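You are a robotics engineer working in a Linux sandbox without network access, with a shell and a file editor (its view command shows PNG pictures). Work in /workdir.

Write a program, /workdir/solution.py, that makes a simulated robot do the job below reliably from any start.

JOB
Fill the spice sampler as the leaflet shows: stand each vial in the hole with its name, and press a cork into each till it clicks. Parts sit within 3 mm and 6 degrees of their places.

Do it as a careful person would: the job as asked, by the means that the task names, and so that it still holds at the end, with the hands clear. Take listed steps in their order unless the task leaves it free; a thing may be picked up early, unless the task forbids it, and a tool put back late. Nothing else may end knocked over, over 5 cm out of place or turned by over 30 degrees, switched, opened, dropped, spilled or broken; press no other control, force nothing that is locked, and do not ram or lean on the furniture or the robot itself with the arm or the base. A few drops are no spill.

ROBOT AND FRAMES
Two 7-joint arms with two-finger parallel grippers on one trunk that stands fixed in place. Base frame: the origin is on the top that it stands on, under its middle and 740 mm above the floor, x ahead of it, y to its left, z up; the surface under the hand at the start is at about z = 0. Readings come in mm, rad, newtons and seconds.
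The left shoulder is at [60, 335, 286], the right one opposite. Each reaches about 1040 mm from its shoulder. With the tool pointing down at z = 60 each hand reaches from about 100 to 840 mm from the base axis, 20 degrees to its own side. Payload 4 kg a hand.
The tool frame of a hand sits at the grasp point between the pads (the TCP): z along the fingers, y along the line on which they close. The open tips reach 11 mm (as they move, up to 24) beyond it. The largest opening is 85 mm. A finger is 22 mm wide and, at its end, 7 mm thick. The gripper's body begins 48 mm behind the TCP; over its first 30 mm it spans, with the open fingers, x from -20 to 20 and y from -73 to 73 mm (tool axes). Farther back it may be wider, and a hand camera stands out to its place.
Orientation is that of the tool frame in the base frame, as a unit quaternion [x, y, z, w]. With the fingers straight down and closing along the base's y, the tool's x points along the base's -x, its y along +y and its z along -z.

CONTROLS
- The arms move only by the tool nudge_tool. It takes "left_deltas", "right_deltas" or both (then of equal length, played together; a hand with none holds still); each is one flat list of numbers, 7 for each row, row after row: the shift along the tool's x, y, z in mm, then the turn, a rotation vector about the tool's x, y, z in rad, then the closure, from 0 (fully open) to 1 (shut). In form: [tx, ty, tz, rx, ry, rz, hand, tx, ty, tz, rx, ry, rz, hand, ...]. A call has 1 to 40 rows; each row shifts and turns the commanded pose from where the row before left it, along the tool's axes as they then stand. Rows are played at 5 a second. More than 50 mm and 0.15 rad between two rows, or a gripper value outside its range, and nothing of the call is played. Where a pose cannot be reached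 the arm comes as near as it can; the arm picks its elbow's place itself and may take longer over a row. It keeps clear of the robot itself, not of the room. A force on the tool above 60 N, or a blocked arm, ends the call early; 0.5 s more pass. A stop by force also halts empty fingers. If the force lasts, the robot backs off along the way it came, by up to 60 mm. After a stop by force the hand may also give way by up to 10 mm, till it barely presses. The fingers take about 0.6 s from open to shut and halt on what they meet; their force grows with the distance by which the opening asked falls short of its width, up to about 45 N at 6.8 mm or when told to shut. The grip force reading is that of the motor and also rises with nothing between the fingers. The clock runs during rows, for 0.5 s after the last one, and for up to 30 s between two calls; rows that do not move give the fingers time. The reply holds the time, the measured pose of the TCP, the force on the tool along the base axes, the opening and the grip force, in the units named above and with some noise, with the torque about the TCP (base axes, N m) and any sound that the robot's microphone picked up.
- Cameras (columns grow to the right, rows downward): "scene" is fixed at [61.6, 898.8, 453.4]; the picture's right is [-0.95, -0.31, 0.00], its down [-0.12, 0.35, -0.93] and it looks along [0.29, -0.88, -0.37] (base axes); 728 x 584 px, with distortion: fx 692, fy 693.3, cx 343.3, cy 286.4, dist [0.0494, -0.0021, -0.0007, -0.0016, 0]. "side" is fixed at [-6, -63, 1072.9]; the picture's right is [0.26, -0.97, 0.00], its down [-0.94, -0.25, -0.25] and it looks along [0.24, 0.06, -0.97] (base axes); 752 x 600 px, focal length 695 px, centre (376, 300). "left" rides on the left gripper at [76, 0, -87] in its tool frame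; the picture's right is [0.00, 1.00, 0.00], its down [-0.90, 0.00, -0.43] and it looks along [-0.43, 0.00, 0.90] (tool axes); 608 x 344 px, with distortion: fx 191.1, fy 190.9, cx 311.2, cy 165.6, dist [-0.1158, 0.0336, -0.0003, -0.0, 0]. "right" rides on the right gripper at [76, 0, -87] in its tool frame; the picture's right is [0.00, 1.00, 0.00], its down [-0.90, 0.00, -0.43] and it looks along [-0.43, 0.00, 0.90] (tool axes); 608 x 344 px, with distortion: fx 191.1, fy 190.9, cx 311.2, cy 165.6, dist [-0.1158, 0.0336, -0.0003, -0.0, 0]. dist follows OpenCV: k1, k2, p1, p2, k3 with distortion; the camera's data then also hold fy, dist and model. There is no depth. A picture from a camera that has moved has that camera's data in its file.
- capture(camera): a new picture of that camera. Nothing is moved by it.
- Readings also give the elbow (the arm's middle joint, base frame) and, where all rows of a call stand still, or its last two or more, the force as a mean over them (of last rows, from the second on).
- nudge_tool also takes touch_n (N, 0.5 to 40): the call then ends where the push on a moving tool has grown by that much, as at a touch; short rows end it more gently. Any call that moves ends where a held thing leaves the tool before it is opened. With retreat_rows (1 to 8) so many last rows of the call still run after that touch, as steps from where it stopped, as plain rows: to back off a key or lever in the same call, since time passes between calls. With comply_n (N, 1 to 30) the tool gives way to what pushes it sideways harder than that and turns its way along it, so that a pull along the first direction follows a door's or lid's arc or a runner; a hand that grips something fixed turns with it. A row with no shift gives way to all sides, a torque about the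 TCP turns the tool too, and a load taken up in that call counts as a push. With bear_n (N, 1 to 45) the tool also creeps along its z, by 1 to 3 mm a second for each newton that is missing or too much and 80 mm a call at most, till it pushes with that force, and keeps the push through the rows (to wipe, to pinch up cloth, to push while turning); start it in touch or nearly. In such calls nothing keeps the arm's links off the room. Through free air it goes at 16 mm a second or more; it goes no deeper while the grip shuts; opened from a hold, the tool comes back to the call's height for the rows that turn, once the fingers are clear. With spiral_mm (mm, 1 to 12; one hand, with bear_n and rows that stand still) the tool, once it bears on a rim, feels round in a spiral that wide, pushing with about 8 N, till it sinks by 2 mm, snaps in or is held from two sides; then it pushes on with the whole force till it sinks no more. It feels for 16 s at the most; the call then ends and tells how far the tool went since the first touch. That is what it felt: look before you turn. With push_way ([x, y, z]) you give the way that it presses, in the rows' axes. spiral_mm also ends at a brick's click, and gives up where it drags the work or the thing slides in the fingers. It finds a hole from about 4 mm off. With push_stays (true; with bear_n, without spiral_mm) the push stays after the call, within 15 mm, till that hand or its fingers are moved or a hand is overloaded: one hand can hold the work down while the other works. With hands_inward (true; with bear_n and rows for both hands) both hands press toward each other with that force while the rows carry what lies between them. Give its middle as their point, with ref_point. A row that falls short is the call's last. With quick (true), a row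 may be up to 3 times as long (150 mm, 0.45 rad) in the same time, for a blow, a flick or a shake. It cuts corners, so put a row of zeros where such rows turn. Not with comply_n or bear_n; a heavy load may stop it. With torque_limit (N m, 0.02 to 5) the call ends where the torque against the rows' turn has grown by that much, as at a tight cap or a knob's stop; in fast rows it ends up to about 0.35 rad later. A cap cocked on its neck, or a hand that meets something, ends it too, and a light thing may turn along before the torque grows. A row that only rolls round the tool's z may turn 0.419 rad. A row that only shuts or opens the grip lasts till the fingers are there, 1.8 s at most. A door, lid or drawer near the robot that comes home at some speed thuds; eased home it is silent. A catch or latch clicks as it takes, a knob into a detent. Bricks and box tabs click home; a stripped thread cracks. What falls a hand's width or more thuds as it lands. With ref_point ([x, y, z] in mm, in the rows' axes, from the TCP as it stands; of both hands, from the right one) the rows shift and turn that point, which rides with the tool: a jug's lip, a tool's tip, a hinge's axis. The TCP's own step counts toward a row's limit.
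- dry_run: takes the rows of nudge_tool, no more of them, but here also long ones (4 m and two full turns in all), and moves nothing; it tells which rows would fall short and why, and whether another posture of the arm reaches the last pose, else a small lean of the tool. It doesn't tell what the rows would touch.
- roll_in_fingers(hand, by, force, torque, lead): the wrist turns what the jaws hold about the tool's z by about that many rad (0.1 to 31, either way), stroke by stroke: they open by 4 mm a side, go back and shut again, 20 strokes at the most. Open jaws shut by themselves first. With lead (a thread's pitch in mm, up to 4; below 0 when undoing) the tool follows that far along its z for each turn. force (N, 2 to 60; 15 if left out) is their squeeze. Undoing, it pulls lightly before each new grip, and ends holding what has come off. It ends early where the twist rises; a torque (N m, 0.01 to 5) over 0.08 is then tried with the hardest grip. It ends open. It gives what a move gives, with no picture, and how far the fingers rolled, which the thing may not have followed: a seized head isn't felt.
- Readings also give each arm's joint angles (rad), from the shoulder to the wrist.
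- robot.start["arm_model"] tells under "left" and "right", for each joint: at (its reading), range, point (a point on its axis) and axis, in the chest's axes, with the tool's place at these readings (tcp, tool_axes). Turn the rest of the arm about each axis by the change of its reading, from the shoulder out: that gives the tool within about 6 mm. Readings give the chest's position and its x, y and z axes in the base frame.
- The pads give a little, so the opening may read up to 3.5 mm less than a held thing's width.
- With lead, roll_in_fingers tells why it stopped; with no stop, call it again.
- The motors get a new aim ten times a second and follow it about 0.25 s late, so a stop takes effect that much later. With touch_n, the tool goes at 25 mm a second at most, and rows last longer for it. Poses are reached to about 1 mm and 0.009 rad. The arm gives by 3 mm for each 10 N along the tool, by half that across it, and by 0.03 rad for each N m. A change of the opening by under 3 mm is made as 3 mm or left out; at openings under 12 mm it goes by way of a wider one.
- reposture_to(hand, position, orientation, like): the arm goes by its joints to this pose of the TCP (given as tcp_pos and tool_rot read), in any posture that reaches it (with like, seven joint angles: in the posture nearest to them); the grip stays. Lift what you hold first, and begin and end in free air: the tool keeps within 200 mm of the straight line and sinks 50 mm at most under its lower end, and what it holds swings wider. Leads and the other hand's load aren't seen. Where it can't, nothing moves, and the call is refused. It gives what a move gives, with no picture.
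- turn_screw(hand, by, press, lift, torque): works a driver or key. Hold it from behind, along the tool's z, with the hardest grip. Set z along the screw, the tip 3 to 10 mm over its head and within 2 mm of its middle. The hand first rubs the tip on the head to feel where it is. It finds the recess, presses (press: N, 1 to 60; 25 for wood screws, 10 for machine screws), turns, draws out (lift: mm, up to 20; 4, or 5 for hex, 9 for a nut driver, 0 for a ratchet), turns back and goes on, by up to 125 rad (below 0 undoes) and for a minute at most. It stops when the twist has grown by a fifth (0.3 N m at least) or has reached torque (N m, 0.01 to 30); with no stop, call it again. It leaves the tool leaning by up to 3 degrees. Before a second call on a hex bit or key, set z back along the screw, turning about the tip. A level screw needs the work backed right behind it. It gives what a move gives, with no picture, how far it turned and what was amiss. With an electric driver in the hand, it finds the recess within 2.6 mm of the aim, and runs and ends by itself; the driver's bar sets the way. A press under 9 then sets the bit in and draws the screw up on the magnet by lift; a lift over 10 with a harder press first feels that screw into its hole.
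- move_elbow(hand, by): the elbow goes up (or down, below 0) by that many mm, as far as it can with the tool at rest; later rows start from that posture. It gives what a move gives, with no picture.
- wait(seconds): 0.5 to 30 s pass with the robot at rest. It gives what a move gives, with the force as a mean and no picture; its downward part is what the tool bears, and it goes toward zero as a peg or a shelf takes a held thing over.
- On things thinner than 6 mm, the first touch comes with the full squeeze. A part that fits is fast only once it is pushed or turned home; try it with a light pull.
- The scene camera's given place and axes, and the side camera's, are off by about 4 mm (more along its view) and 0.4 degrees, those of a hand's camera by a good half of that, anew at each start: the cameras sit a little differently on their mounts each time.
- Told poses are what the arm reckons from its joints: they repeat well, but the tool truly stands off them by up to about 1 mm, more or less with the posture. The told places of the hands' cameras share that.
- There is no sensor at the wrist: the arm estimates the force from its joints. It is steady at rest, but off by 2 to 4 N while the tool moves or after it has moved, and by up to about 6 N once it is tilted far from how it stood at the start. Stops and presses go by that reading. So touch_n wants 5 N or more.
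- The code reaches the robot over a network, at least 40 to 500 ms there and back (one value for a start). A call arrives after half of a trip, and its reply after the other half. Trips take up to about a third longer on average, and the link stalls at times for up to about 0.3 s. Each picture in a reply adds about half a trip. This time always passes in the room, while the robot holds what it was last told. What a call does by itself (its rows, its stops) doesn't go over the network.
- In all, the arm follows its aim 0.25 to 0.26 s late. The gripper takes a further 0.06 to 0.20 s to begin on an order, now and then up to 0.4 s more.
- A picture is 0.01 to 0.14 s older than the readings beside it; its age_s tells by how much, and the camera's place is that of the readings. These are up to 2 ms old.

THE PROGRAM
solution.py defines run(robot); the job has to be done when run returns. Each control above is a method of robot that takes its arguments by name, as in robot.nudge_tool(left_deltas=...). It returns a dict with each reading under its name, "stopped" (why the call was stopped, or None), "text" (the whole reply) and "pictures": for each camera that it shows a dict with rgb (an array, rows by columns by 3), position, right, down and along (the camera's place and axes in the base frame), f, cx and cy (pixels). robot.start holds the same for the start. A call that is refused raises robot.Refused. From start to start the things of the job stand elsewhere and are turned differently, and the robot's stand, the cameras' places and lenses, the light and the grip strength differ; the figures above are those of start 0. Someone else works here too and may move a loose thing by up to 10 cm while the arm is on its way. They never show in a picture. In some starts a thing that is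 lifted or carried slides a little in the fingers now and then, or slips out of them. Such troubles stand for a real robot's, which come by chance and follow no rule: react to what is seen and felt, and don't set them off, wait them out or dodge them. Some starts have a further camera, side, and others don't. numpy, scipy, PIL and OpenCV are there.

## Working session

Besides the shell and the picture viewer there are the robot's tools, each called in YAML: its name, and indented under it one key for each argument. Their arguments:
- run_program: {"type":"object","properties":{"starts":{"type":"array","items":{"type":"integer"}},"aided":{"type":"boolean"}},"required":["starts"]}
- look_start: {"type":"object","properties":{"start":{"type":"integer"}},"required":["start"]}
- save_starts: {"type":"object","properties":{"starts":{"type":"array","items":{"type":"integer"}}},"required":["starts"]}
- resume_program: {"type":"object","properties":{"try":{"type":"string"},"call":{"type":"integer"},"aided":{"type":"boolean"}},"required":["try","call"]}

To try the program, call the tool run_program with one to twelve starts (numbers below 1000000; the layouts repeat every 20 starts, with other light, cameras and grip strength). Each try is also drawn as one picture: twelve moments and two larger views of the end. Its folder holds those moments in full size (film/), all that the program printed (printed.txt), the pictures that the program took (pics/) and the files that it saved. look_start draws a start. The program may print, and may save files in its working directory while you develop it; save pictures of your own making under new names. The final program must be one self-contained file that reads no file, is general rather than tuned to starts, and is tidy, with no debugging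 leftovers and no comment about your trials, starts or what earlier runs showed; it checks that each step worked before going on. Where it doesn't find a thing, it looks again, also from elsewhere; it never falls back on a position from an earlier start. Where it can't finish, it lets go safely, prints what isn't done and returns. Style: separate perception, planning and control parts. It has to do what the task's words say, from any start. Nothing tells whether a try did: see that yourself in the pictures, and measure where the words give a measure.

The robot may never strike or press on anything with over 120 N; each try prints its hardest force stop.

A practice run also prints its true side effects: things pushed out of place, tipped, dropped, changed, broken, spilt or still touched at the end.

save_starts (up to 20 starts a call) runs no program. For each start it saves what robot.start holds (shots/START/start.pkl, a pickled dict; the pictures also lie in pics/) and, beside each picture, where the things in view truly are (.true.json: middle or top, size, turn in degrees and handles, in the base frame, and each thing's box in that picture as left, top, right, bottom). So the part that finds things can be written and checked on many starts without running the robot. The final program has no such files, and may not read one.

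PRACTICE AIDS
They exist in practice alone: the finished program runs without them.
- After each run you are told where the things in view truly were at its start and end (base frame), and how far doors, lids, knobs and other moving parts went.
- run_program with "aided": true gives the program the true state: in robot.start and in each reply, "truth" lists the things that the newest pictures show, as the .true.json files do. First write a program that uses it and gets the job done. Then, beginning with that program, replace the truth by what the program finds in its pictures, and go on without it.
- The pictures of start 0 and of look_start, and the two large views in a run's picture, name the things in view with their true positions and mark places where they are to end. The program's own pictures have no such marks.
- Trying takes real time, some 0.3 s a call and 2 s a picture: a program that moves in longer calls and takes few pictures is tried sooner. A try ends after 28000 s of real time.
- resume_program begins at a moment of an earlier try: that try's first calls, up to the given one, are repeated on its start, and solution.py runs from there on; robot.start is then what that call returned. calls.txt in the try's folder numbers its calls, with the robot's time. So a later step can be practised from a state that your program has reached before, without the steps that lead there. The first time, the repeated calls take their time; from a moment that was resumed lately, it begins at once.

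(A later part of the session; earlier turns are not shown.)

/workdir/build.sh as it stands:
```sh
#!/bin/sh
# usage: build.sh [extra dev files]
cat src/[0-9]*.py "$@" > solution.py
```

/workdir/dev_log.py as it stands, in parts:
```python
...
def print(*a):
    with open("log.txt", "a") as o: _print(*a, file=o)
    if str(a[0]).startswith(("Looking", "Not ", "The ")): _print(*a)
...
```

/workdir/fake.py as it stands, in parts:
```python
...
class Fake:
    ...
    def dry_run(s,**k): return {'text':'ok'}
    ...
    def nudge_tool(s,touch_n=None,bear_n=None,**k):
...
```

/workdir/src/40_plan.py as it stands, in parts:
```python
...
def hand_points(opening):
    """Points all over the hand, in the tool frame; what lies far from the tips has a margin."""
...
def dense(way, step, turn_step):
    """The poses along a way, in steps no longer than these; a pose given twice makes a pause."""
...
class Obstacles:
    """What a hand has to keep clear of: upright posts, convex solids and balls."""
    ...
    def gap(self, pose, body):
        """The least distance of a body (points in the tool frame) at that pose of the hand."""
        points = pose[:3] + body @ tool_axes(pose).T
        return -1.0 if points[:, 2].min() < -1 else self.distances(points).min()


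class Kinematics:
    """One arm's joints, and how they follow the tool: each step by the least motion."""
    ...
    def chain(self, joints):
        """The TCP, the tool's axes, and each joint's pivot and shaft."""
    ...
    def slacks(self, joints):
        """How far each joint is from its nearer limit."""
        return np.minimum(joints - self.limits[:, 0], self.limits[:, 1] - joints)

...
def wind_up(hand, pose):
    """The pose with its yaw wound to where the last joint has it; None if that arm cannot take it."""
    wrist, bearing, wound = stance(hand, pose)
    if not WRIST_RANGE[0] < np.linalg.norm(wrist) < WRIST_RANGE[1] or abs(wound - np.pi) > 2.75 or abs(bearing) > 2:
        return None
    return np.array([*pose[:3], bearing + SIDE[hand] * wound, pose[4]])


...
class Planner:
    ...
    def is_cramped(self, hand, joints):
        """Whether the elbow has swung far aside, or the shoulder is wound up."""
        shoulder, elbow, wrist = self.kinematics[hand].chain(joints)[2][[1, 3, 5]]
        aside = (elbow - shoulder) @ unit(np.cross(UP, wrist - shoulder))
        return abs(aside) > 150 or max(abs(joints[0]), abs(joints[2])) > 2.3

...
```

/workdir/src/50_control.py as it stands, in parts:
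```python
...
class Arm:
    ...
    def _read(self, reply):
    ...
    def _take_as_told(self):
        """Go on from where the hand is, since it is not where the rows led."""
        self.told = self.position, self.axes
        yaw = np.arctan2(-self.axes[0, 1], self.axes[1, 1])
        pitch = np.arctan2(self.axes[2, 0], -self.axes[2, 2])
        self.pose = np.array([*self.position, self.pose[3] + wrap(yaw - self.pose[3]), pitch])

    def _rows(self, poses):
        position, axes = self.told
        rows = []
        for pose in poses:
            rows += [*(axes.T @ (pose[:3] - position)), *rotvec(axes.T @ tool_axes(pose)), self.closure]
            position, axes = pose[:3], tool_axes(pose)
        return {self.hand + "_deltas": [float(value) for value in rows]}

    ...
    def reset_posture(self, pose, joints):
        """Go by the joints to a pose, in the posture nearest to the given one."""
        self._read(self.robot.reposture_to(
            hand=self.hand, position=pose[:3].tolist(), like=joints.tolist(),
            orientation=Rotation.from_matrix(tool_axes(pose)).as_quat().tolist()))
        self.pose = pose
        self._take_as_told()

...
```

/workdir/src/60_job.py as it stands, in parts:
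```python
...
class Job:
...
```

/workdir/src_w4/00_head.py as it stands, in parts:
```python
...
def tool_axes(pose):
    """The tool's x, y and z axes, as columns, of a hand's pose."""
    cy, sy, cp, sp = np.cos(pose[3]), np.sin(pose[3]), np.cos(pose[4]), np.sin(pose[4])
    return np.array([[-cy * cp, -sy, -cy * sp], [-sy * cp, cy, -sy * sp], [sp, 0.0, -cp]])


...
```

run_program:
  starts: [21,22,23,29,31,33,34,35]
  aided: true

```text
start 21: the program ran to its end; ended at 1849 s after 1231 calls; force stops 0; side effects: none; picture: runs/013_start21/film.png
truly, at the start (base frame, mm): fennel vial middle [240.0, 301.0, 44.0], turned -82.0 degrees; cardamom vial middle [350.0, 297.0, 44.0], turned 125.0 degrees; cacao vial middle [408.0, 466.0, 44.0], turned -96.0 degrees; hibiscus vial middle [136.0, 308.0, 44.0], turned 102.0 degrees; cinnamon vial middle [235.0, 634.0, 44.0], turned -7.0 degrees; chilli vial middle [166.0, 585.0, 44.0], turned 18.0 degrees; pea flower vial middle [427.0, 332.0, 44.0], turned 93.0 degrees; vial cork middle [196.0, 176.0, 13.0], turned 28.0 degrees; vial cork middle [134.0, 172.0, 13.0], turned -60.0 degrees; vial cork middle [423.0, -109.0, 13.0], turned -76.0 degrees; vial cork middle [340.0, -12.0, 13.0], turned 77.0 degrees; vial cork middle [337.0, 115.0, 13.0], turned -32.0 degrees; vial cork middle [167.0, -146.0, 13.0], turned 145.0 degrees; vial cork middle [381.0, -258.0, 13.0], turned -179.0 degrees; leaflet middle [588.0, 110.0, 133.0], turned -90.0 degrees; crank grip middle [237.0, 860.0, 17.0], turned -90.0 degrees
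truly, at the end (base frame, mm): fennel vial middle [285.0, 254.0, 52.0], turned -57.0 degrees; cardamom vial middle [285.0, 206.0, 52.0], turned 80.0 degrees; cacao vial middle [285.0, 158.0, 52.0], turned -126.0 degrees; hibiscus vial middle [285.0, 110.0, 52.0], turned 56.0 degrees; cinnamon vial middle [286.0, 62.0, 52.0], turned -49.0 degrees; chilli vial middle [285.0, 13.0, 52.0], turned -118.0 degrees; pea flower vial middle [285.0, -34.0, 52.0], turned 77.0 degrees; vial cork middle [285.0, 158.0, 97.0], turned 35.0 degrees; vial cork middle [285.0, 110.0, 97.0], turned -60.0 degrees; vial cork middle [285.0, -34.0, 97.0], turned -115.0 degrees; vial cork middle [285.0, 206.0, 97.0], turned 32.0 degrees; vial cork middle [285.0, 254.0, 97.0], turned -78.0 degrees; vial cork middle [286.0, 62.0, 97.0], turned 145.0 degrees; vial cork middle [285.0, 13.0, 97.0], turned 34.0 degrees; chamomile canister middle [627.0, -420.0, 72.0], turned -78.0 degrees; lemongrass canister middle [632.0, -310.0, 72.0], turned -95.0 degrees
Looking again: DROP fennel.
Looking again: there is no way to carry the fennel there.
Looking again: DROP cinnamon.
Looking again: the cork is not where it was.
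Looking again: the cork is not where it was.
Looking again: DROP cork.
Looking again: DROP cork.
Looking again: DROP cork.
The sampler is filled and corked.

start 22: the program ran to its end; ended at 1211 s after 879 calls; force stops 0; side effects: none; picture: runs/013_start22/film.png
truly, at the start (base frame, mm): fennel vial middle [381.0, 95.0, 44.0], turned -145.0 degrees; cardamom vial middle [462.0, 286.0, 44.0], turned -100.0 degrees; cacao vial middle [424.0, 24.0, 44.0], turned -81.0 degrees; hibiscus vial middle [267.0, 249.0, 44.0], turned -43.0 degrees; cinnamon vial middle [386.0, 229.0, 44.0], turned 169.0 degrees; chilli vial middle [285.0, 339.0, 44.0], turned -89.0 degrees; pea flower vial middle [478.0, 230.0, 44.0], turned 3.0 degrees; vial cork middle [408.0, -82.0, 13.0], turned -55.0 degrees; vial cork middle [405.0, -149.0, 13.0], turned 30.0 degrees; vial cork middle [255.0, -146.0, 13.0], turned 177.0 degrees; vial cork middle [408.0, -352.0, 13.0], turned -112.0 degrees; vial cork middle [391.0, -283.0, 13.0], turned -10.0 degrees; vial cork middle [444.0, -428.0, 13.0], turned -114.0 degrees; vial cork middle [245.0, -246.0, 13.0], turned -142.0 degrees; lemongrass canister middle [682.0, -410.0, 72.0], turned -95.0 degrees; leaflet middle [638.0, 10.0, 133.0], turned -90.0 degrees
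truly, at the end (base frame, mm): fennel vial middle [335.0, 154.0, 52.0], turned -145.0 degrees; cardamom vial middle [335.0, 107.0, 52.0], turned -102.0 degrees; cacao vial middle [336.0, 58.0, 52.0], turned -136.0 degrees; hibiscus vial middle [335.0, 10.0, 52.0], turned -43.0 degrees; cinnamon vial middle [335.0, -38.0, 52.0], turned 169.0 degrees; chilli vial middle [335.0, -86.0, 52.0], turned -119.0 degrees; pea flower vial middle [335.0, -133.0, 52.0], turned 3.0 degrees; vial cork middle [335.0, 154.0, 97.0], turned -85.0 degrees; vial cork middle [335.0, 107.0, 97.0], turned 100.0 degrees; vial cork middle [336.0, 58.0, 97.0], turned -141.0 degrees; vial cork middle [335.0, -38.0, 97.0], turned -110.0 degrees; vial cork middle [335.0, 10.0, 97.0], turned -11.0 degrees; vial cork middle [335.0, -86.0, 97.0], turned -113.0 degrees; vial cork middle [335.0, -133.0, 97.0], turned -121.0 degrees; chamomile canister middle [677.0, -520.0, 72.0], turned -78.0 degrees; lemongrass canister middle [682.0, -410.0, 72.0], turned -95.0 degrees
Looking again: DROP cacao.
Looking again: DROP chilli.
Looking again: DROP cork.
Looking again: the right hand did not get through.
Looking again: DROP cork.
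The sampler is filled and corked.

start 23: the program ran to its end; ended at 1824 s after 1072 calls; force stops 0; side effects: none; picture: runs/013_start23/film.png
truly, at the start (base frame, mm): fennel vial middle [390.0, 23.0, 44.0], turned 26.0 degrees; cardamom vial middle [419.0, -123.0, 44.0], turned -101.0 degrees; cacao vial middle [211.0, 37.0, 44.0], turned 141.0 degrees; hibiscus vial middle [404.0, 97.0, 44.0], turned -11.0 degrees; cinnamon vial middle [422.0, -40.0, 44.0], turned -137.0 degrees; chilli vial middle [472.0, 114.0, 44.0], turned -178.0 degrees; pea flower vial middle [424.0, 219.0, 44.0], turned 143.0 degrees; vial cork middle [265.0, -266.0, 13.0], turned -130.0 degrees; vial cork middle [188.0, -122.0, 13.0], turned 46.0 degrees; vial cork middle [239.0, -30.0, 13.0], turned 58.0 degrees; vial cork middle [282.0, -423.0, 13.0], turned 31.0 degrees; vial cork middle [456.0, -251.0, 13.0], turned -125.0 degrees; vial cork middle [256.0, -518.0, 13.0], turned -153.0 degrees; vial cork middle [344.0, -365.0, 13.0], turned -19.0 degrees; lemongrass canister middle [682.0, -460.0, 72.0], turned -95.0 degrees; leaflet middle [638.0, -40.0, 133.0], turned -90.0 degrees
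truly, at the end (base frame, mm): fennel vial middle [335.0, 105.0, 52.0], turned 16.0 degrees; cardamom vial middle [335.0, 56.0, 52.0], turned -148.0 degrees; cacao vial middle [335.0, 8.0, 52.0], turned 141.0 degrees; hibiscus vial middle [336.0, -40.0, 52.0], turned -56.0 degrees; cinnamon vial middle [335.0, -87.0, 52.0], turned -137.0 degrees; chilli vial middle [335.0, -136.0, 52.0], turned -43.0 degrees; pea flower vial middle [335.0, -183.0, 52.0], turned 143.0 degrees; vial cork middle [335.0, 8.0, 97.0], turned -130.0 degrees; vial cork middle [335.0, 56.0, 97.0], turned 45.0 degrees; vial cork middle [335.0, 105.0, 97.0], turned 79.0 degrees; vial cork middle [335.0, -87.0, 97.0], turned 60.0 degrees; vial cork middle [335.0, -183.0, 97.0], turned -64.0 degrees; vial cork middle [335.0, -136.0, 97.0], turned -138.0 degrees; vial cork middle [336.0, -40.0, 97.0], turned -19.0 degrees; lemongrass canister middle [682.0, -460.0, 72.0], turned -95.0 degrees; chamomile canister middle [677.0, -570.0, 72.0], turned -78.0 degrees
Looking again: DROP fennel.
Looking again: DROP cardamom.
Looking again: the cork is not where it was.
Looking again: DROP cork.
Looking again: DROP cork.
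Looking again: DROP cork.
The sampler is filled and corked.

start 29: the program ran to its end; ended at 2130 s after 1348 calls; force stops 0; side effects: none; picture: runs/013_start29/film.png
truly, at the start (base frame, mm): fennel vial middle [491.0, 387.0, 44.0], turned -174.0 degrees; cardamom vial middle [275.0, 317.0, 44.0], turned 107.0 degrees; cacao vial middle [257.0, 94.0, 44.0], turned 28.0 degrees; hibiscus vial middle [219.0, 35.0, 44.0], turned -158.0 degrees; cinnamon vial middle [210.0, 354.0, 44.0], turned -101.0 degrees; chilli vial middle [271.0, 172.0, 44.0], turned -77.0 degrees; pea flower vial middle [562.0, 287.0, 44.0], turned 111.0 degrees; vial cork middle [402.0, -80.0, 13.0], turned 102.0 degrees; vial cork middle [240.0, -84.0, 13.0], turned 3.0 degrees; vial cork middle [175.0, -306.0, 13.0], turned 14.0 degrees; vial cork middle [418.0, -403.0, 13.0], turned -91.0 degrees; vial cork middle [392.0, 170.0, 13.0], turned 8.0 degrees; vial cork middle [438.0, -460.0, 13.0], turned -106.0 degrees; vial cork middle [412.0, -280.0, 13.0], turned -132.0 degrees; leaflet middle [617.0, -3.0, 133.0], turned -94.0 degrees; lemongrass canister middle [682.0, -460.0, 72.0], turned -95.0 degrees
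truly, at the end (base frame, mm): fennel vial middle [335.0, 104.0, 52.0], turned -173.0 degrees; cardamom vial middle [334.0, 56.0, 52.0], turned 115.0 degrees; cacao vial middle [335.0, 8.0, 52.0], turned -2.0 degrees; hibiscus vial middle [335.0, -40.0, 52.0], turned -158.0 degrees; cinnamon vial middle [335.0, -88.0, 52.0], turned -121.0 degrees; chilli vial middle [335.0, -136.0, 52.0], turned -111.0 degrees; pea flower vial middle [335.0, -183.0, 52.0], turned 111.0 degrees; vial cork middle [335.0, 104.0, 97.0], turned 116.0 degrees; vial cork middle [335.0, -136.0, 97.0], turned 150.0 degrees; vial cork middle [335.0, -183.0, 97.0], turned -145.0 degrees; vial cork middle [335.0, -40.0, 97.0], turned -89.0 degrees; vial cork middle [335.0, 8.0, 97.0], turned 11.0 degrees; vial cork middle [335.0, -88.0, 97.0], turned -106.0 degrees; vial cork middle [334.0, 56.0, 97.0], turned -78.0 degrees; lemongrass canister middle [682.0, -460.0, 72.0], turned -95.0 degrees; chamomile canister middle [677.0, -570.0, 72.0], turned -78.0 degrees
Looking again: DROP cardamom.
Looking again: DROP cinnamon.
Looking again: the part slipped out of the fingers.
Looking again: DROP cork.
Looking again: DROP cork.
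Looking again: the cork is not where it was.
Looking again: the part slipped out of the fingers.
Looking again: DROP cork.
Looking again: the part slipped out of the fingers.
The sampler is filled and corked.

start 31: the program ran to its end; ended at 1245 s after 748 calls; force stops 0; side effects: none; picture: runs/013_start31/film.png
truly, at the start (base frame, mm): fennel vial middle [221.0, 431.0, 44.0], turned 112.0 degrees; cardamom vial middle [388.0, -174.0, 44.0], turned -65.0 degrees; cacao vial middle [383.0, 530.0, 44.0], turned 127.0 degrees; hibiscus vial middle [139.0, 247.0, 44.0], turned -40.0 degrees; cinnamon vial middle [198.0, 309.0, 44.0], turned -99.0 degrees; chilli vial middle [446.0, 385.0, 44.0], turned -37.0 degrees; pea flower vial middle [483.0, 133.0, 44.0], turned -95.0 degrees; vial cork middle [463.0, -206.0, 13.0], turned 12.0 degrees; vial cork middle [173.0, -183.0, 13.0], turned 62.0 degrees; vial cork middle [553.0, -219.0, 13.0], turned 79.0 degrees; vial cork middle [441.0, 35.0, 13.0], turned -149.0 degrees; vial cork middle [413.0, -309.0, 13.0], turned -167.0 degrees; vial cork middle [383.0, 69.0, 13.0], turned -163.0 degrees; vial cork middle [268.0, -193.0, 13.0], turned -170.0 degrees; leaflet middle [630.0, 67.0, 133.0], turned -90.0 degrees
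truly, at the end (base frame, mm): fennel vial middle [335.0, 204.0, 52.0], turned 112.0 degrees; cardamom vial middle [335.0, 156.0, 52.0], turned -69.0 degrees; cacao vial middle [335.0, 108.0, 52.0], turned 82.0 degrees; hibiscus vial middle [335.0, 60.0, 52.0], turned -91.0 degrees; cinnamon vial middle [335.0, 12.0, 52.0], turned -99.0 degrees; chilli vial middle [335.0, -36.0, 52.0], turned -36.0 degrees; pea flower vial middle [335.0, -83.0, 52.0], turned -94.0 degrees; vial cork middle [335.0, 108.0, 97.0], turned 12.0 degrees; vial cork middle [335.0, 156.0, 97.0], turned 61.0 degrees; vial cork middle [335.0, 60.0, 97.0], turned 80.0 degrees; vial cork middle [335.0, -83.0, 97.0], turned -169.0 degrees; vial cork middle [335.0, 12.0, 97.0], turned -168.0 degrees; vial cork middle [335.0, 204.0, 97.0], turned 148.0 degrees; vial cork middle [335.0, -36.0, 97.0], turned 11.0 degrees; chamomile canister middle [677.0, -470.0, 72.0], turned -78.0 degrees; lemongrass canister middle [682.0, -360.0, 72.0], turned -95.0 degrees
Looking again: DROP hibiscus.
Looking again: DROP chilli.
Looking again: DROP cork.
Looking again: DROP cork.
Looking again: DROP cork.
The sampler is filled and corked.

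start 33: the program ran to its end; ended at 1641 s after 1054 calls; force stops 0; side effects: none; picture: runs/013_start33/film.png
truly, at the start (base frame, mm): fennel vial middle [110.0, 119.0, 44.0], turned -68.0 degrees; cardamom vial middle [413.0, 233.0, 44.0], turned 37.0 degrees; cacao vial middle [377.0, 485.0, 44.0], turned 179.0 degrees; hibiscus vial middle [352.0, 248.0, 44.0], turned 65.0 degrees; cinnamon vial middle [137.0, 30.0, 44.0], turned 166.0 degrees; chilli vial middle [207.0, 395.0, 44.0], turned 83.0 degrees; pea flower vial middle [232.0, 252.0, 44.0], turned 127.0 degrees; vial cork middle [140.0, -58.0, 13.0], turned -176.0 degrees; vial cork middle [360.0, -288.0, 13.0], turned -17.0 degrees; vial cork middle [414.0, -379.0, 13.0], turned -121.0 degrees; vial cork middle [237.0, -344.0, 13.0], turned -120.0 degrees; vial cork middle [386.0, -102.0, 13.0], turned -48.0 degrees; vial cork middle [443.0, 20.0, 13.0], turned -168.0 degrees; vial cork middle [211.0, 123.0, 13.0], turned 97.0 degrees; leaflet middle [592.0, 57.0, 133.0], turned -89.0 degrees; lemongrass canister middle [632.0, -360.0, 72.0], turned -95.0 degrees
truly, at the end (base frame, mm): fennel vial middle [285.0, 204.0, 52.0], turned -67.0 degrees; cardamom vial middle [285.0, 156.0, 52.0], turned -173.0 degrees; cacao vial middle [285.0, 109.0, 52.0], turned -123.0 degrees; hibiscus vial middle [285.0, 60.0, 52.0], turned 85.0 degrees; cinnamon vial middle [285.0, 12.0, 52.0], turned -179.0 degrees; chilli vial middle [285.0, -36.0, 52.0], turned 54.0 degrees; pea flower vial middle [285.0, -84.0, 52.0], turned 127.0 degrees; vial cork middle [285.0, 60.0, 97.0], turned -149.0 degrees; vial cork middle [285.0, -84.0, 97.0], turned 7.0 degrees; vial cork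 middle [285.0, 12.0, 97.0], turned -124.0 degrees; vial cork middle [285.0, -36.0, 97.0], turned -28.0 degrees; vial cork middle [285.0, 109.0, 97.0], turned -49.0 degrees; vial cork middle [285.0, 156.0, 97.0], turned -168.0 degrees; vial cork middle [285.0, 204.0, 97.0], turned 173.0 degrees; chamomile canister middle [627.0, -470.0, 72.0], turned -78.0 degrees; lemongrass canister middle [632.0, -360.0, 72.0], turned -95.0 degrees
Looking again: DROP cardamom.
Looking again: the right hand did not get through.
Looking again: DROP cacao.
Looking again: there is no way to carry the chilli there.
Looking again: DROP cork.
Looking again: the left hand did not get through.
Looking again: the left hand did not get through.
Looking again: DROP cork.
The sampler is filled and corked.

start 34: the program ran to its end; ended at 1862 s after 1257 calls; force stops 0; side effects: none; picture: runs/013_start34/film.png
truly, at the start (base frame, mm): fennel vial middle [165.0, 11.0, 44.0], turned -151.0 degrees; cardamom vial middle [157.0, 85.0, 44.0], turned -46.0 degrees; cacao vial middle [334.0, 265.0, 44.0], turned -61.0 degrees; hibiscus vial middle [162.0, 273.0, 44.0], turned -103.0 degrees; cinnamon vial middle [253.0, 201.0, 44.0], turned -48.0 degrees; chilli vial middle [259.0, 434.0, 44.0], turned 57.0 degrees; pea flower vial middle [449.0, 245.0, 44.0], turned -156.0 degrees; vial cork middle [440.0, -454.0, 13.0], turned 94.0 degrees; vial cork middle [153.0, -91.0, 13.0], turned 21.0 degrees; vial cork middle [311.0, 60.0, 13.0], turned -93.0 degrees; vial cork middle [339.0, -384.0, 13.0], turned 177.0 degrees; vial cork middle [299.0, -129.0, 13.0], turned -53.0 degrees; vial cork middle [374.0, -522.0, 13.0], turned 148.0 degrees; vial cork middle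 [206.0, -390.0, 13.0], turned -132.0 degrees; leaflet middle [522.0, -30.0, 133.0], turned -92.0 degrees; lemongrass canister middle [582.0, -460.0, 72.0], turned -95.0 degrees
truly, at the end (base frame, mm): fennel vial middle [235.0, 104.0, 52.0], turned -151.0 degrees; cardamom vial middle [234.0, 56.0, 52.0], turned -46.0 degrees; cacao vial middle [235.0, 8.0, 52.0], turned -61.0 degrees; hibiscus vial middle [235.0, -40.0, 52.0], turned 43.0 degrees; cinnamon vial middle [235.0, -87.0, 52.0], turned -46.0 degrees; chilli vial middle [235.0, -135.0, 52.0], turned -33.0 degrees; pea flower vial middle [235.0, -184.0, 52.0], turned -156.0 degrees; vial cork middle [235.0, -135.0, 97.0], turned -180.0 degrees; vial cork middle [235.0, 104.0, 97.0], turned -24.0 degrees; vial cork middle [235.0, 8.0, 97.0], turned -37.0 degrees; vial cork middle [235.0, -184.0, 97.0], turned -107.0 degrees; vial cork middle [234.0, 56.0, 97.0], turned -55.0 degrees; vial cork middle [235.0, -87.0, 97.0], turned -93.0 degrees; vial cork middle [235.0, -40.0, 97.0], turned -103.0 degrees; lemongrass canister middle [582.0, -460.0, 72.0], turned -95.0 degrees; chamomile canister middle [577.0, -570.0, 72.0], turned -78.0 degrees
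Looking again: DROP hibiscus.
Looking again: the part slipped out of the fingers.
Looking again: DROP chilli.
Looking again: DROP cork.
Looking again: the cork is not where it was.
Looking again: DROP cork.
Looking again: the part slipped out of the fingers.
Looking again: DROP cork.
The sampler is filled and corked.

start 35: the program ran to its end; ended at 4126 s after 3046 calls; force stops 0; side effects: vial hibiscus broken; picture: runs/013_start35/film.png
truly, at the start (base frame, mm): fennel vial middle [263.0, 206.0, 44.0], turned 97.0 degrees; cardamom vial middle [312.0, -101.0, 44.0], turned 23.0 degrees; cacao vial middle [374.0, 155.0, 44.0], turned 28.0 degrees; hibiscus vial middle [152.0, 10.0, 44.0], turned 121.0 degrees; cinnamon vial middle [283.0, -6.0, 44.0], turned 16.0 degrees; chilli vial middle [235.0, 354.0, 44.0], turned 83.0 degrees; pea flower vial middle [378.0, 323.0, 44.0], turned -25.0 degrees; vial cork middle [138.0, -232.0, 13.0], turned -113.0 degrees; vial cork middle [250.0, -430.0, 13.0], turned 62.0 degrees; vial cork middle [311.0, -231.0, 13.0], turned 122.0 degrees; vial cork middle [194.0, -369.0, 13.0], turned 176.0 degrees; vial cork middle [340.0, -466.0, 13.0], turned -91.0 degrees; vial cork middle [318.0, -564.0, 13.0], turned 143.0 degrees; vial cork middle [319.0, -332.0, 13.0], turned -123.0 degrees; lemongrass canister middle [582.0, -510.0, 72.0], turned -95.0 degrees; leaflet middle [505.0, -132.0, 133.0], turned -86.0 degrees
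truly, at the end (base frame, mm): fennel vial middle [235.0, 54.0, 52.0], turned 102.0 degrees; cardamom vial middle [235.0, 6.0, 52.0], turned 45.0 degrees; cacao vial middle [234.0, -42.0, 52.0], turned 28.0 degrees; hibiscus vial middle [-7873.0, 3992.0, -60778.0], turned 74.0 degrees; cinnamon vial middle [284.0, 59.0, 15.0], turned -2.0 degrees; chilli vial middle [235.0, 354.0, 44.0], turned 83.0 degrees; pea flower vial middle [378.0, 323.0, 44.0], turned -25.0 degrees; vial cork middle [138.0, -232.0, 13.0], turned -113.0 degrees; vial cork middle [250.0, -430.0, 13.0], turned 62.0 degrees; vial cork middle [311.0, -231.0, 13.0], turned 122.0 degrees; vial cork middle [194.0, -369.0, 13.0], turned 176.0 degrees; vial cork middle [340.0, -466.0, 13.0], turned -91.0 degrees; vial cork middle [318.0, -564.0, 13.0], turned 143.0 degrees; vial cork middle [319.0, -332.0, 13.0], turned -123.0 degrees; lemongrass canister middle [582.0, -510.0, 72.0], turned -95.0 degrees; chamomile canister middle [577.0, -620.0, 72.0], turned -78.0 degrees
Looking again: DROP cardamom.
Looking again: DROP hibiscus.
Looking again: the hibiscus is not to be seen.
Looking again: the hibiscus is not to be seen.
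Looking again: the hibiscus is not to be seen.
Looking again: the hibiscus is not to be seen.
Looking again: the hibiscus is not to be seen.
Looking again: the hibiscus is not to be seen.
Looking again: the hibiscus is not to be seen.
Looking again: the hibiscus is not to be seen.
Looking again: the hibiscus is not to be seen.
Looking again: the hibiscus is not to be seen.
Looking again: the hibiscus is not to be seen.
Looking again: the hibiscus is not to be seen.
Looking again: the hibiscus is not to be seen.
Looking again: the hibiscus is not to be seen.
Looking again: the hibiscus is not to be seen.
Looking again: the hibiscus is not to be seen.
Looking again: the hibiscus is not to be seen.
Looking again: the hibiscus is not to be seen.
Looking again: the hibiscus is not to be seen.
Not finished, since a step failed again and again. Left to do: vials not in their holes: hibiscus, cinnamon, chilli, pea flower; corks not clicked: 7.
```

```bash
cd /workdir; for d in 22 33; do echo == $d; grep -B4 "did not get through" runs/013_start$d/log.txt | cut -c1-330; done; echo; grep -h "leant" runs/013_start*/log.txt | head -3 | cut -c1-200
```

```text
== 22
REFIT n133 cork 1 from [ 444.5 -428.    12.5] [0.0, 0.0, 1.0] to (array([ 445. , -427. ,   12.5]), [0.0, 0.0, 1.0], 0.55)
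  t=934 n134 r shut<pick [ 444.9 -428.    32.9] e[321, -333, 616] w32.1 F[-0.9, -0.4, 1.1]  
  t=936 n134 r go<rise [ 444.6 -427.8  156.9] e[233, -311, 669] w32.1 F[-1.6, -0.1, 0.1] load [ 445.  -427.6  124.1] 
  t=938 n134 r go<_pick_drop [ 446.3 -421.7  132.5] e[184, -494, 653] w32.1 F[0.8, -0.1, -0.4] load [ 461.1 -406.5  107.5] the right wrist leant on something, up to 36 N|stops so far: 1|stopped in row 7 (right hand): the arm was blocked (hand on something outside); the comman
Looking again: the right hand did not get through.
== 33
  t=218 n35 r feel_to<lower_onto_table [385.5 136.8  76.8] e[10, -6, 549] w29.5 F[-1.4, -0.1, 4.1] load [398.9 140.5  -0.9] 
  t=220 n35 r open_to<let_go [385.4 136.9  74.6] e[8, -4, 547] w42.5 F[0.0, -0.4, -0.3]  
  t=221 n35 r go<rise [386.2 135.9 147.4] e[59, -71, 617] w42.5 F[-1.4, 1.0, -0.6]  
  t=225 n35 r go<travel [ 407.8 -238.9  276.8] e[126, -485, 671] w42.5 F[-0.2, 1.8, 0.5]  the right upper arm leant on something, up to 50 N|hardest press of base, trunk or arm so far: 45 N|stops so far: 1|stopped in row 12 (right hand): the arm was blocked (upper arm on something outside); the 
Looking again: the right hand did not get through.
--
  t=1220 n164 l feel_to<pick [ 194.5 -296.1   23.2] e[413, 111, 355] w44.5 F[-1.0, 2.2, -2.1]  hardest press of base, trunk or arm so far: 45 N|stops so far: 1
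  t=1222 n164 l shut<pick [ 194.4 -296.    23. ] e[413, 111, 355] w31.5 F[-1.1, 2.2, -1.8]  hardest press of base, trunk or arm so far: 45 N|stops so far: 1
  t=1224 n164 l go<rise [ 193.7 -294.9  147.4] e[381, 145, 486] w31.5 F[-0.1, 1.0, -3.2] load [ 193.7 -304.5  149.2] hardest press of base, trunk or arm so far: 45 N|stops so far: 1
  t=1226 n164 l go<_pick_drop [ 193.4 -299.   146. ] e[444, 172, 221] w31.5 F[-0.3, 1.5, -13.9] load [ 193.5 -306.   152.9] the left forearm leant on something, up to 136 N|hardest press of base, trunk or arm so far: 125 N|stops so far: 2|stopped in row 7 (left hand): the arm was blocked (forearm on something outside); the comm
Looking again: the left hand did not get through.
  t=1234 n164 l go<carry [ 333.2 -227.1  216.3] e[191, 6, 521] w31.5 F[-0.2, -0.6, -2.8] load [ 332.  -229.3  206.8] the left forearm leant on something, up to 69 N|hardest press of base, trunk or arm so far: 125 N|stops so far: 2
Looking again: the left hand did not get through.

  t=938 n134 r go<_pick_drop [ 446.3 -421.7  132.5] e[184, -494, 653] w32.1 F[0.8, -0.1, -0.4] load [ 461.1 -406.5  107.5] the right wrist leant on something, up to 36 N|stops so far: 1|stopped in row
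  t=939 n134 r go<rise [ 446.6 -422.   159.5] e[172, -472, 666] w32.1 F[-0.2, -1.4, 0.2] load [ 461.2 -406.6  134.4] the right wrist leant on something, up to 11 N|stops so far: 1
  t=225 n35 r go<travel [ 407.8 -238.9  276.8] e[126, -485, 671] w42.5 F[-0.2, 1.8, 0.5]  the right upper arm leant on something, up to 50 N|hardest press of base, trunk or arm so far: 45 N|stops so f
```

```bash
cd /workdir && for d in 21 33; do echo == $d; grep -B9 "no way to carry" runs/013_start$d/log.txt | grep -E "PICK|Looking|rise" | cut -c1-250; done; echo == 35; grep -A8 "^PICK hibiscus" runs/013_start35/log.txt | grep -E "PICK|drop|open_to|thud|heard" | cut -c1-250; grep -m3 -A1 "DROP hib" runs/013_start35/log.txt | cut -c1-250; grep -n "heard" runs/013_start35/log.txt | head -5 | cut -c1-260; grep "^FOUND" runs/013_start35/log.txt | sed -n 3,4p | cut -c1-400
```

```text
== 21
PICK fennel [176.4 371.8  15. ] [-0.18, -0.98, 0.0] left grip [259.7 -45. ] release [315. -45.] to [278.9 441.1  15. ] q [-0.35, 0.19, 0.05, 1.54, -0.0, 1.41, 1.97]
  t=194 n37 l go<rise [175.9 365.4 152.5] e[207, 454, 660] w30.0 F[-0.6, -1.4, -1.9] load [177.4 372.6 139.5] 
Looking again: there is no way to carry the fennel there.
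== 33
PICK chilli [206.8 395.    0. ] [0.0, 0.0, 1.0] left grip [150. -45.] release [90. 45.] to [393.8  76.3  15. ] q [-0.55, 0.2, -0.18, 1.53, 0.04, 1.42, 1.93]
  t=617 n94 l go<rise [214.8 390.9 203.4] e[220, 308, 675] w30.0 F[2.9, -1.1, -2.2] load [209.5 393.9 124.2] hardest press of base, trunk or arm so far: 45 N|stops so far: 1
Looking again: there is no way to carry the chilli there.
== 35
PICK hibiscus [153.2  10.8   0. ] [0.0, 0.0, 1.0] right grip [-135.    0.] release [-120.    0.] to [235.6 -89.3   8. ] q [-0.33, 0.18, 0.08, 1.54, -0.01, 1.41, 1.98]
  t=383 n57 r go<_pick_drop [154.3  10.3 171.7] e[113, -247, 695] w30.1 F[-0.3, -1.8, 2.2] load [161.7  17.3  92. ] 
Looking again: DROP hibiscus.
  t=387 n57 r go<travel [310.8  40.4 220.4] e[226, -232, 660] w60.8 F[0.5, -1.3, 2.6]  heard: crash
56:  t=133 n21 r open_to<_pick_drop [ 312.3 -100.3  170.2] e[196, -331, 684] w60.8 F[-0.1, 0.3, 1.0]  heard: thud
161:  t=384 n57 r open_to<_pick_drop [154.4  10.4 171.7] e[113, -247, 695] w60.8 F[-0.3, -1.8, 2.7]  heard: thud
163:  t=387 n57 r go<travel [310.8  40.4 220.4] e[226, -232, 660] w60.8 F[0.5, -1.3, 2.6]  heard: crash
FOUND [('cork', [319, -332, 12], 1.0, 0.65), ('cork', [250, -430, 12], 1.0, 0.62), ('cork', [318, -564, 12], 1.0, 0.6), ('cork', [311, -231, 12], 1.0, 0.6), ('cork', [194, -368, 12], 1.0, 0.6), ('cork', [138, -232, 12], 1.0, 0.58), ('cork', [340, -466, 12], 1.0, 0.57), ('chilli', [236, 355, 44], 1.0, 0.46), ('pea flower', [380, 324, 44], 1.0, 0.45), ('cinnamon', [284, 60, 15], 0.0, 0.3)]
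FOUND [('cork', [194, -368, 12], 1.0, 0.66), ('cork', [319, -332, 12], 1.0, 0.66), ('chilli', [236, 355, 44], 1.0, 0.55), ('cork', [311, -231, 12], 1.0, 0.63), ('cork', [250, -430, 12], 1.0, 0.63), ('cork', [138, -232, 12], 1.0, 0.62), ('cork', [340, -466, 12], 1.0, 0.61), ('cork', [318, -564, 12], 1.0, 0.6), ('pea flower', [379, 324, 44], 1.0, 0.5), ('cinnamon', [284, 60, 15], 0.0, 0.33)]
```

```bash
cd /workdir && grep -c "leant on" runs/*/log.txt | grep -v ":0"; grep -h "leant on" runs/00*/log.txt runs/010*/log.txt runs/011*/log.txt | cut -c1-170 | head; grep -B14 "right upper arm leant" runs/013_start33/log.txt | grep -E "PICK| r " | cut -c1-200
cat > dev_kin.py <<'E'


import json
def run(robot):
    job = Job(robot)
    for arm in job.arms.values():
        job.reset_posture(arm)
    arm = job.arms["left"]; K = job.planner.kinematics["left"]
    rng = np.random.default_rng(int(abs(robot.start["left_tcp_pos"][0] * 10)))
    out = open("kin.jsonl", "w"); n = 0; seg = 0
    while n < 900:
        goal = np.array([rng.uniform(130, 400), rng.uniform(-250, 550), rng.uniform(150, 230), rng.uniform(0, 7), np.radians(rng.choice([0, 0, 30, -30, 45, -45, 45, -45]))])
        goal = wind_up("left", goal)
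        if goal is None or Obstacles(job.scene).gap(goal, hand_points(85)) < 10: continue
        poses = dense([arm.pose, goal], 42, 0.13)
        if min(Obstacles(job.scene).gap(p, hand_points(85)) for p in poses) < 10: continue
        qs = list(itertools.accumulate(poses, K.step, initial=arm.joints))
        if min(K.slacks(q).min() for q in qs) < np.radians(3.5):
            if rng.random() < 0.1: job.reset_posture(arm)
            continue
        txt = robot.dry_run(**arm._rows(dense([arm.pose, goal], 200, 0.7)))
        seg += 1
        if seg == 1: print(txt.keys(), txt["text"])
        out.write(json.dumps(dict(seg=seg, dry=txt["text"][:400])) + "\n")
        if "fall short" in txt["text"]: continue
        for p in poses:
            q0 = arm.joints
            r = robot.nudge_tool(**arm._rows([p])); arm._read(r); arm.pose, arm.told = p, (p[:3], tool_axes(p)); n += 1
            out.write(json.dumps(dict(seg=seg, t=r["time_s"], q0=q0.tolist(), q1=arm.joints.tolist(), pose=p.tolist(), tcp=arm.position.tolist(), e=list(r["left_elbow"]), stop=r["stopped"])) + "\n")
            if r["stopped"] or np.linalg.norm(arm.position - p[:3]) > 25:
                arm._take_as_told(); job.reset_posture(arm); break
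        if job.planner.is_cramped("left", arm.joints) and rng.random() < 0.5: job.reset_posture(arm)
    out.close()
E
sh build.sh dev_kin.py; python3 -c "import solution"
```

```text
runs/011_start32/log.txt:3
runs/013_start22/log.txt:2
runs/013_start33/log.txt:4
  t=1445 n248 r feel_to<lower_onto_table [ 337.9 -416.1   27.2] w31.5 F[-4.8, 5.2, 4.9] load [ 341.3 -404.4    0.4] the right upper arm leant on something, up to 49 N|har
  t=1447 n248 r open_to<let_go [ 338.3 -418.1   25.6] w44.1 F[-3.2, 1.9, 1.5]  the right upper arm leant on something, up to 62 N|hardest press of base, trunk or arm so f
  t=1448 n248 r go<rise [ 338.8 -418.6   25.2] w44.1 F[-2.9, 1.5, 0.4]  the right upper arm leant on something, up to 63 N|hardest press of base, trunk or arm so far: 63 
PICK cardamom [341.  148.5  15. ] [0.39, -0.92, 0.0] right grip [-246.9  -45. ] release [-165.   45.] to [400. 140.   0.] q [-0.84, 0.22, -0.7, 1.57, 0.14, 1.41, 1.7]
  t=194 n34 r go<pick [371.6  76.7 148.3] e[313, -256, 614] w42.5 F[-1.3, 1.3, 0.3]  
  t=196 n35 r go<pick [369.8  77.7 148.3] e[311, -256, 615] w42.5 F[-0.4, 0.8, 0.8]  
  t=201 n35 r feel_to<pick [370.5  77.5  28.8] e[393, -248, 530] w42.5 F[-0.4, 1.0, 2.5]  
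  t=203 n35 r shut<pick [369.3  77.7  28.6] e[393, -248, 530] w29.5 F[0.3, 1.3, 2.1]  
  t=205 n35 r go<rise [370.4  76.9 153.2] e[308, -257, 618] w29.5 F[0.4, 1.3, -2.4] load [341.2 148.9 139.2] 
  t=210 n35 r go<carry [386.7 136.7 208.1] e[74, -119, 650] w29.5 F[-0.2, 0.6, -2.3] load [399.4 140.7 130.3] 
  t=215 n35 r feel_to<lower_onto_table [386.  136.5  93.7] e[26, -22, 570] w29.5 F[-1.3, 1.2, -0.6] load [399.2 140.1  15.9] 
  t=218 n35 r feel_to<lower_onto_table [385.5 136.8  76.8] e[10, -6, 549] w29.5 F[-1.4, -0.1, 4.1] load [398.9 140.5  -0.9] 
  t=220 n35 r open_to<let_go [385.4 136.9  74.6] e[8, -4, 547] w42.5 F[0.0, -0.4, -0.3]  
  t=221 n35 r go<rise [386.2 135.9 147.4] e[59, -71, 617] w42.5 F[-1.4, 1.0, -0.6]  
  t=225 n35 r go<travel [ 407.8 -238.9  276.8] e[126, -485, 671] w42.5 F[-0.2, 1.8, 0.5]  the right upper arm leant on something, up to 50 N|hardest press of base, trunk or arm so far: 45 N|stops so f
  t=227 n35 r go<reset_posture [ 408.6 -239.6  340.1] e[112, -479, 676] w42.5 F[-0.7, 1.0, -0.4]  the right upper arm leant on something, up to 13 N|hardest press of base, trunk or arm so far: 45 N|st
```

run_program:
  starts: [2,3]
  aided: true

```text
start 2: the program ran to its end; ended at 1025 s after 969 calls; force stops 0; side effects: none; picture: runs/014_start2/film.png
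truly, at the start (base frame, mm): fennel vial middle [381.0, 95.0, 44.0], turned -145.0 degrees; cardamom vial middle [462.0, 286.0, 44.0], turned -100.0 degrees; cacao vial middle [424.0, 24.0, 44.0], turned -81.0 degrees; hibiscus vial middle [267.0, 249.0, 44.0], turned -43.0 degrees; cinnamon vial middle [386.0, 229.0, 44.0], turned 169.0 degrees; chilli vial middle [285.0, 339.0, 44.0], turned -89.0 degrees; pea flower vial middle [478.0, 230.0, 44.0], turned 3.0 degrees; vial cork middle [408.0, -82.0, 13.0], turned -55.0 degrees; vial cork middle [405.0, -149.0, 13.0], turned 30.0 degrees; vial cork middle [255.0, -146.0, 13.0], turned 177.0 degrees; vial cork middle [408.0, -352.0, 13.0], turned -112.0 degrees; vial cork middle [391.0, -283.0, 13.0], turned -10.0 degrees; vial cork middle [444.0, -428.0, 13.0], turned -114.0 degrees; vial cork middle [245.0, -246.0, 13.0], turned -142.0 degrees; lemongrass canister middle [682.0, -410.0, 72.0], turned -95.0 degrees; leaflet middle [638.0, 10.0, 133.0], turned -90.0 degrees
truly, at the end (base frame, mm): fennel vial middle [381.0, 95.0, 44.0], turned -145.0 degrees; cardamom vial middle [462.0, 286.0, 44.0], turned -100.0 degrees; cacao vial middle [424.0, 24.0, 44.0], turned -81.0 degrees; hibiscus vial middle [267.0, 249.0, 44.0], turned -43.0 degrees; cinnamon vial middle [386.0, 229.0, 44.0], turned 169.0 degrees; chilli vial middle [285.0, 339.0, 44.0], turned -89.0 degrees; pea flower vial middle [478.0, 230.0, 44.0], turned 3.0 degrees; vial cork middle [408.0, -82.0, 13.0], turned -55.0 degrees; vial cork middle [405.0, -149.0, 13.0], turned 30.0 degrees; vial cork middle [255.0, -146.0, 13.0], turned 177.0 degrees; vial cork middle [408.0, -352.0, 13.0], turned -112.0 degrees; vial cork middle [391.0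, -283.0, 13.0], turned -10.0 degrees; vial cork middle [444.0, -428.0, 13.0], turned -114.0 degrees; vial cork middle [245.0, -246.0, 13.0], turned -142.0 degrees; lemongrass canister middle [682.0, -410.0, 72.0], turned -95.0 degrees; chamomile canister middle [677.0, -520.0, 72.0], turned -78.0 degrees
dict_keys(['stopped', 'text', 'every row is in reach', 'truth', 'pictures']) every row is in reach

start 3: the program ran to its end; ended at 814 s after 972 calls; force stops 0; side effects: none; picture: runs/014_start3/film.png
truly, at the start (base frame, mm): fennel vial middle [390.0, 23.0, 44.0], turned 26.0 degrees; cardamom vial middle [419.0, -123.0, 44.0], turned -101.0 degrees; cacao vial middle [211.0, 37.0, 44.0], turned 141.0 degrees; hibiscus vial middle [404.0, 97.0, 44.0], turned -11.0 degrees; cinnamon vial middle [422.0, -40.0, 44.0], turned -137.0 degrees; chilli vial middle [472.0, 114.0, 44.0], turned -178.0 degrees; pea flower vial middle [424.0, 219.0, 44.0], turned 143.0 degrees; vial cork middle [265.0, -266.0, 13.0], turned -130.0 degrees; vial cork middle [188.0, -122.0, 13.0], turned 46.0 degrees; vial cork middle [239.0, -30.0, 13.0], turned 58.0 degrees; vial cork middle [282.0, -423.0, 13.0], turned 31.0 degrees; vial cork middle [456.0, -251.0, 13.0], turned -125.0 degrees; vial cork middle [256.0, -518.0, 13.0], turned -153.0 degrees; vial cork middle [344.0, -365.0, 13.0], turned -19.0 degrees; leaflet middle [638.0, -40.0, 133.0], turned -90.0 degrees
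truly, at the end (base frame, mm): fennel vial middle [390.0, 23.0, 44.0], turned 26.0 degrees; cardamom vial middle [419.0, -123.0, 44.0], turned -101.0 degrees; cacao vial middle [211.0, 37.0, 44.0], turned 141.0 degrees; hibiscus vial middle [404.0, 97.0, 44.0], turned -11.0 degrees; cinnamon vial middle [422.0, -40.0, 44.0], turned -137.0 degrees; chilli vial middle [472.0, 114.0, 44.0], turned -178.0 degrees; pea flower vial middle [424.0, 219.0, 44.0], turned 143.0 degrees; vial cork middle [265.0, -266.0, 13.0], turned -130.0 degrees; vial cork middle [188.0, -122.0, 13.0], turned 46.0 degrees; vial cork middle [239.0, -30.0, 13.0], turned 58.0 degrees; vial cork middle [282.0, -423.0, 13.0], turned 31.0 degrees; vial cork middle [456.0, -251.0, 13.0], turned -125.0 degrees; vial cork middle [256.0, -518.0, 13.0], turned -153.0 degrees; vial cork middle [344.0, -365.0, 13.0], turned -19.0 degrees; lemongrass canister middle [682.0, -460.0, 72.0], turned -95.0 degrees; leaflet middle [638.0, -40.0, 133.0], turned -90.0 degrees
dict_keys(['stopped', 'text', 'every row is in reach', 'truth', 'pictures']) every row is in reach
```

```bash
cd /workdir && export OMP_NUM_THREADS=1; sh build.sh; cat > t_kin.py <<'E'
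import json,pickle,numpy as np, solution as S
np.set_printoptions(precision=2,suppress=True,linewidth=200)
def load():
    D=[]
    for n in (2,3):
        st=pickle.load(open(f'shots/{n}/start.pkl','rb')); K=S.Kinematics(st['arm_model']['left'],st['chest position'])
        for l in open(f'runs/014_start{n}/kin.jsonl'):
            d=json.loads(l); d['K']=K; d['n']=n; D.append(d)
    return D
def null(K,q):
    tcp,ax,P,A=K.chain(q); J=np.vstack([np.cross(A,tcp-P).T/1000,A.T]); v=np.linalg.svd(J)[2][-1]; return v*np.sign(v[0])
if __name__=='__main__':
    D=load(); print([d['dry'][:200] for d in D if 'dry' in d and 'every' not in d['dry']][:6])
    R=[d for d in D if 'q0' in d]; print(len(R),sum(bool(d['stop']) for d in R))
    for i,d in enumerate(R):
        q0,q1=np.array(d['q0']),np.array(d['q1']); d['z']=null(d['K'],(q0+q1)/2)@(q1-q0); d['dt']=d['t']-R[i-1]['t']
    z=np.abs([d['z'] for d in R]); print(np.percentile(z,[50,75,90,95,99,100]))
    sl=np.array([np.delete(d['K'].slacks(np.array(d['q1'])),3).min() for d in R])
    for a,b in ((0,.1),(.1,.2),(.2,.3),(.3,.4),(.4,.5),(.5,.7),(.7,1),(1,3)):
        m=(sl>=a)&(sl<b); print(a,b,m.sum(),m.any() and np.percentile(z[m],[50,90,100]).round(3))
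    for i in np.argsort(-z)[:25]:
        d=R[i]; print(i,d['seg'],'z %.2f dt %.1f'%(d['z'],d['dt']),np.array(d['q0']),np.array(d['q1']),np.round(d['e']))
E
python3 t_kin.py
```

```text
['left hand would fall short: row 2 (row 2: the arm would meet the other arm; short by 34.0 mm and 0.07 rad; no clear posture reaches the last pose from here; it does with the tool turned by [-0.192, 0.']
1811 0
[0.   0.01 0.02 0.04 0.16 0.83]
0 0.1 3 [0.05 0.05 0.06]
0.1 0.2 11 [0.   0.01 0.03]
0.2 0.3 37 [0.   0.01 0.05]
0.3 0.4 53 [0.   0.01 0.02]
0.4 0.5 78 [0.   0.03 0.83]
0.5 0.7 350 [0.   0.02 0.18]
0.7 1 615 [0.   0.01 0.2 ]
1 3 664 [0.   0.03 0.28]
1556 37 z 0.83 dt 2.0 [ 1.47  0.61  2.46  2.44 -0.38  1.21 -0.3 ] [ 2.11  0.44  2.58  2.44 -0.24  1.09 -0.77] [-18. 166. 666.]
1324 25 z -0.28 dt 1.2 [ 2.02  0.74  1.07  1.76 -0.01  0.73 -1.26] [ 1.98  0.76  0.98  1.7   0.14  0.82 -1.5 ] [-48.  57. 587.]
1325 25 z -0.23 dt 1.4 [ 1.98  0.76  0.98  1.7   0.14  0.82 -1.5 ] [ 1.92  0.79  0.89  1.62  0.25  0.94 -1.7 ] [-37.  43. 578.]
1248 22 z 0.21 dt 0.9 [ 0.82  0.12  0.06  2.2  -0.56  0.65  1.38] [ 1.02  0.11  0.23  2.21 -0.49  0.62  1.17] [ 89. 293. 704.]
645 39 z 0.21 dt 1.2 [ 0.31  0.08 -0.48  2.13  0.45  0.73 -1.11] [ 0.58  0.14 -0.33  2.1   0.56  0.78 -1.44] [112. 303. 703.]
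1250 22 z 0.21 dt 0.8 [ 1.07  0.11  0.25  2.2  -0.39  0.6   0.93] [ 1.26  0.11  0.42  2.2  -0.33  0.61  0.74] [ 81. 284. 704.]
748 46 z 0.21 dt 1.2 [-0.98 -0.08 -0.58  2.4  -0.07  0.8   1.46] [-0.88 -0.12 -0.31  2.4  -0.06  0.85  1.73] [ 23. 294. 703.]
1208 20 z 0.20 dt 0.8 [-0.2   0.1  -0.    2.3  -0.31  0.81  2.04] [ 0.02  0.09  0.13  2.29 -0.18  0.78  1.82] [ 98. 335. 705.]
5 1 z 0.20 dt 1.0 [ 0.06  0.04 -0.37  2.07  0.36  1.22  0.96] [ 0.32  0.09 -0.32  2.11  0.39  1.25  0.72] [ 96. 324. 705.]
1033 8 z -0.20 dt 1.2 [ 0.4   0.07 -0.31  2.32 -0.34  0.47  0.79] [ 0.14  0.07 -0.47  2.36 -0.58  0.46  1.22] [ 86. 333. 706.]
1335 26 z -0.19 dt 0.9 [ 1.41  0.24  0.33  2.18  0.45  0.22 -0.74] [ 1.06  0.23 -0.02  2.17  0.41  0.23 -0.54] [112. 250. 696.]
1210 20 z 0.19 dt 0.9 [ 0.09  0.09  0.12  2.28 -0.02  0.76  1.56] [0.3  0.12 0.25 2.26 0.11 0.78 1.34] [111. 320. 703.]
1168 18 z 0.18 dt 0.8 [ 0.05  0.12 -0.57  2.15  0.14  0.92  1.02] [ 0.25  0.14 -0.44  2.13  0.18  0.94  0.81] [117. 322. 703.]
1199 19 z -0.18 dt 0.8 [-0.09  0.07  0.04  2.47 -0.72  0.76  2.19] [-0.29  0.14 -0.05  2.44 -0.72  0.86  2.4 ] [115. 352. 702.]
1034 8 z -0.17 dt 1.1 [ 0.14  0.07 -0.47  2.36 -0.58  0.46  1.22] [-0.11  0.09 -0.61  2.4  -0.79  0.49  1.62] [ 93. 340. 705.]
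1374 27 z 0.17 dt 1.0 [-0.26  0.07  0.21  2.28  0.1   0.36 -0.19] [-0.01  0.09  0.41  2.33  0.33  0.29 -0.56] [100. 336. 705.]
576 33 z -0.17 dt 1.0 [ 1.84 -0.57  1.7   2.38  0.08  0.79 -1.47] [ 2.07 -0.64  1.73  2.33  0.17  0.74 -1.64] [189. 541. 626.]
1166 17 z 0.16 dt 0.9 [-0.19  0.06 -0.69  2.2  -0.04  0.89  1.5 ] [-0.03  0.09 -0.56  2.16  0.05  0.9   1.28] [ 95. 337. 705.]
750 46 z 0.16 dt 1.0 [-0.82 -0.14 -0.08  2.39 -0.02  0.9   1.97] [-0.75 -0.15  0.14  2.35  0.02  0.94  2.21] [ 10. 291. 702.]
749 46 z 0.15 dt 1.1 [-0.88 -0.12 -0.31  2.4  -0.06  0.85  1.73] [-0.82 -0.14 -0.08  2.39 -0.02  0.9   1.97] [ 15. 289. 702.]
752 46 z 0.15 dt 1.1 [-0.68 -0.15  0.35  2.31  0.06  0.98  2.42] [-0.6  -0.13  0.56  2.25  0.08  1.01  2.63] [ 13. 305. 703.]
360 19 z 0.15 dt 1.0 [ 0.3   0.07  0.63  2.22 -0.05  0.87 -1.06] [ 0.33  0.14  0.79  2.17 -0.12  0.87 -1.01] [122. 316. 702.]
751 46 z 0.15 dt 1.0 [-0.75 -0.15  0.14  2.35  0.02  0.94  2.21] [-0.68 -0.15  0.35  2.31  0.06  0.98  2.42] [ 10. 297. 702.]
646 39 z 0.14 dt 1.1 [ 0.58  0.14 -0.33  2.1   0.56  0.78 -1.44] [ 0.8   0.22 -0.23  2.05  0.61  0.85 -1.69] [128. 268. 696.]
1044 9 z -0.13 dt 0.9 [-0.48 -0.06 -0.71  2.39 -0.67  0.7   1.6 ] [-0.59 -0.11 -0.84  2.36 -0.59  0.73  1.4 ] [ 13. 307. 703.]
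```

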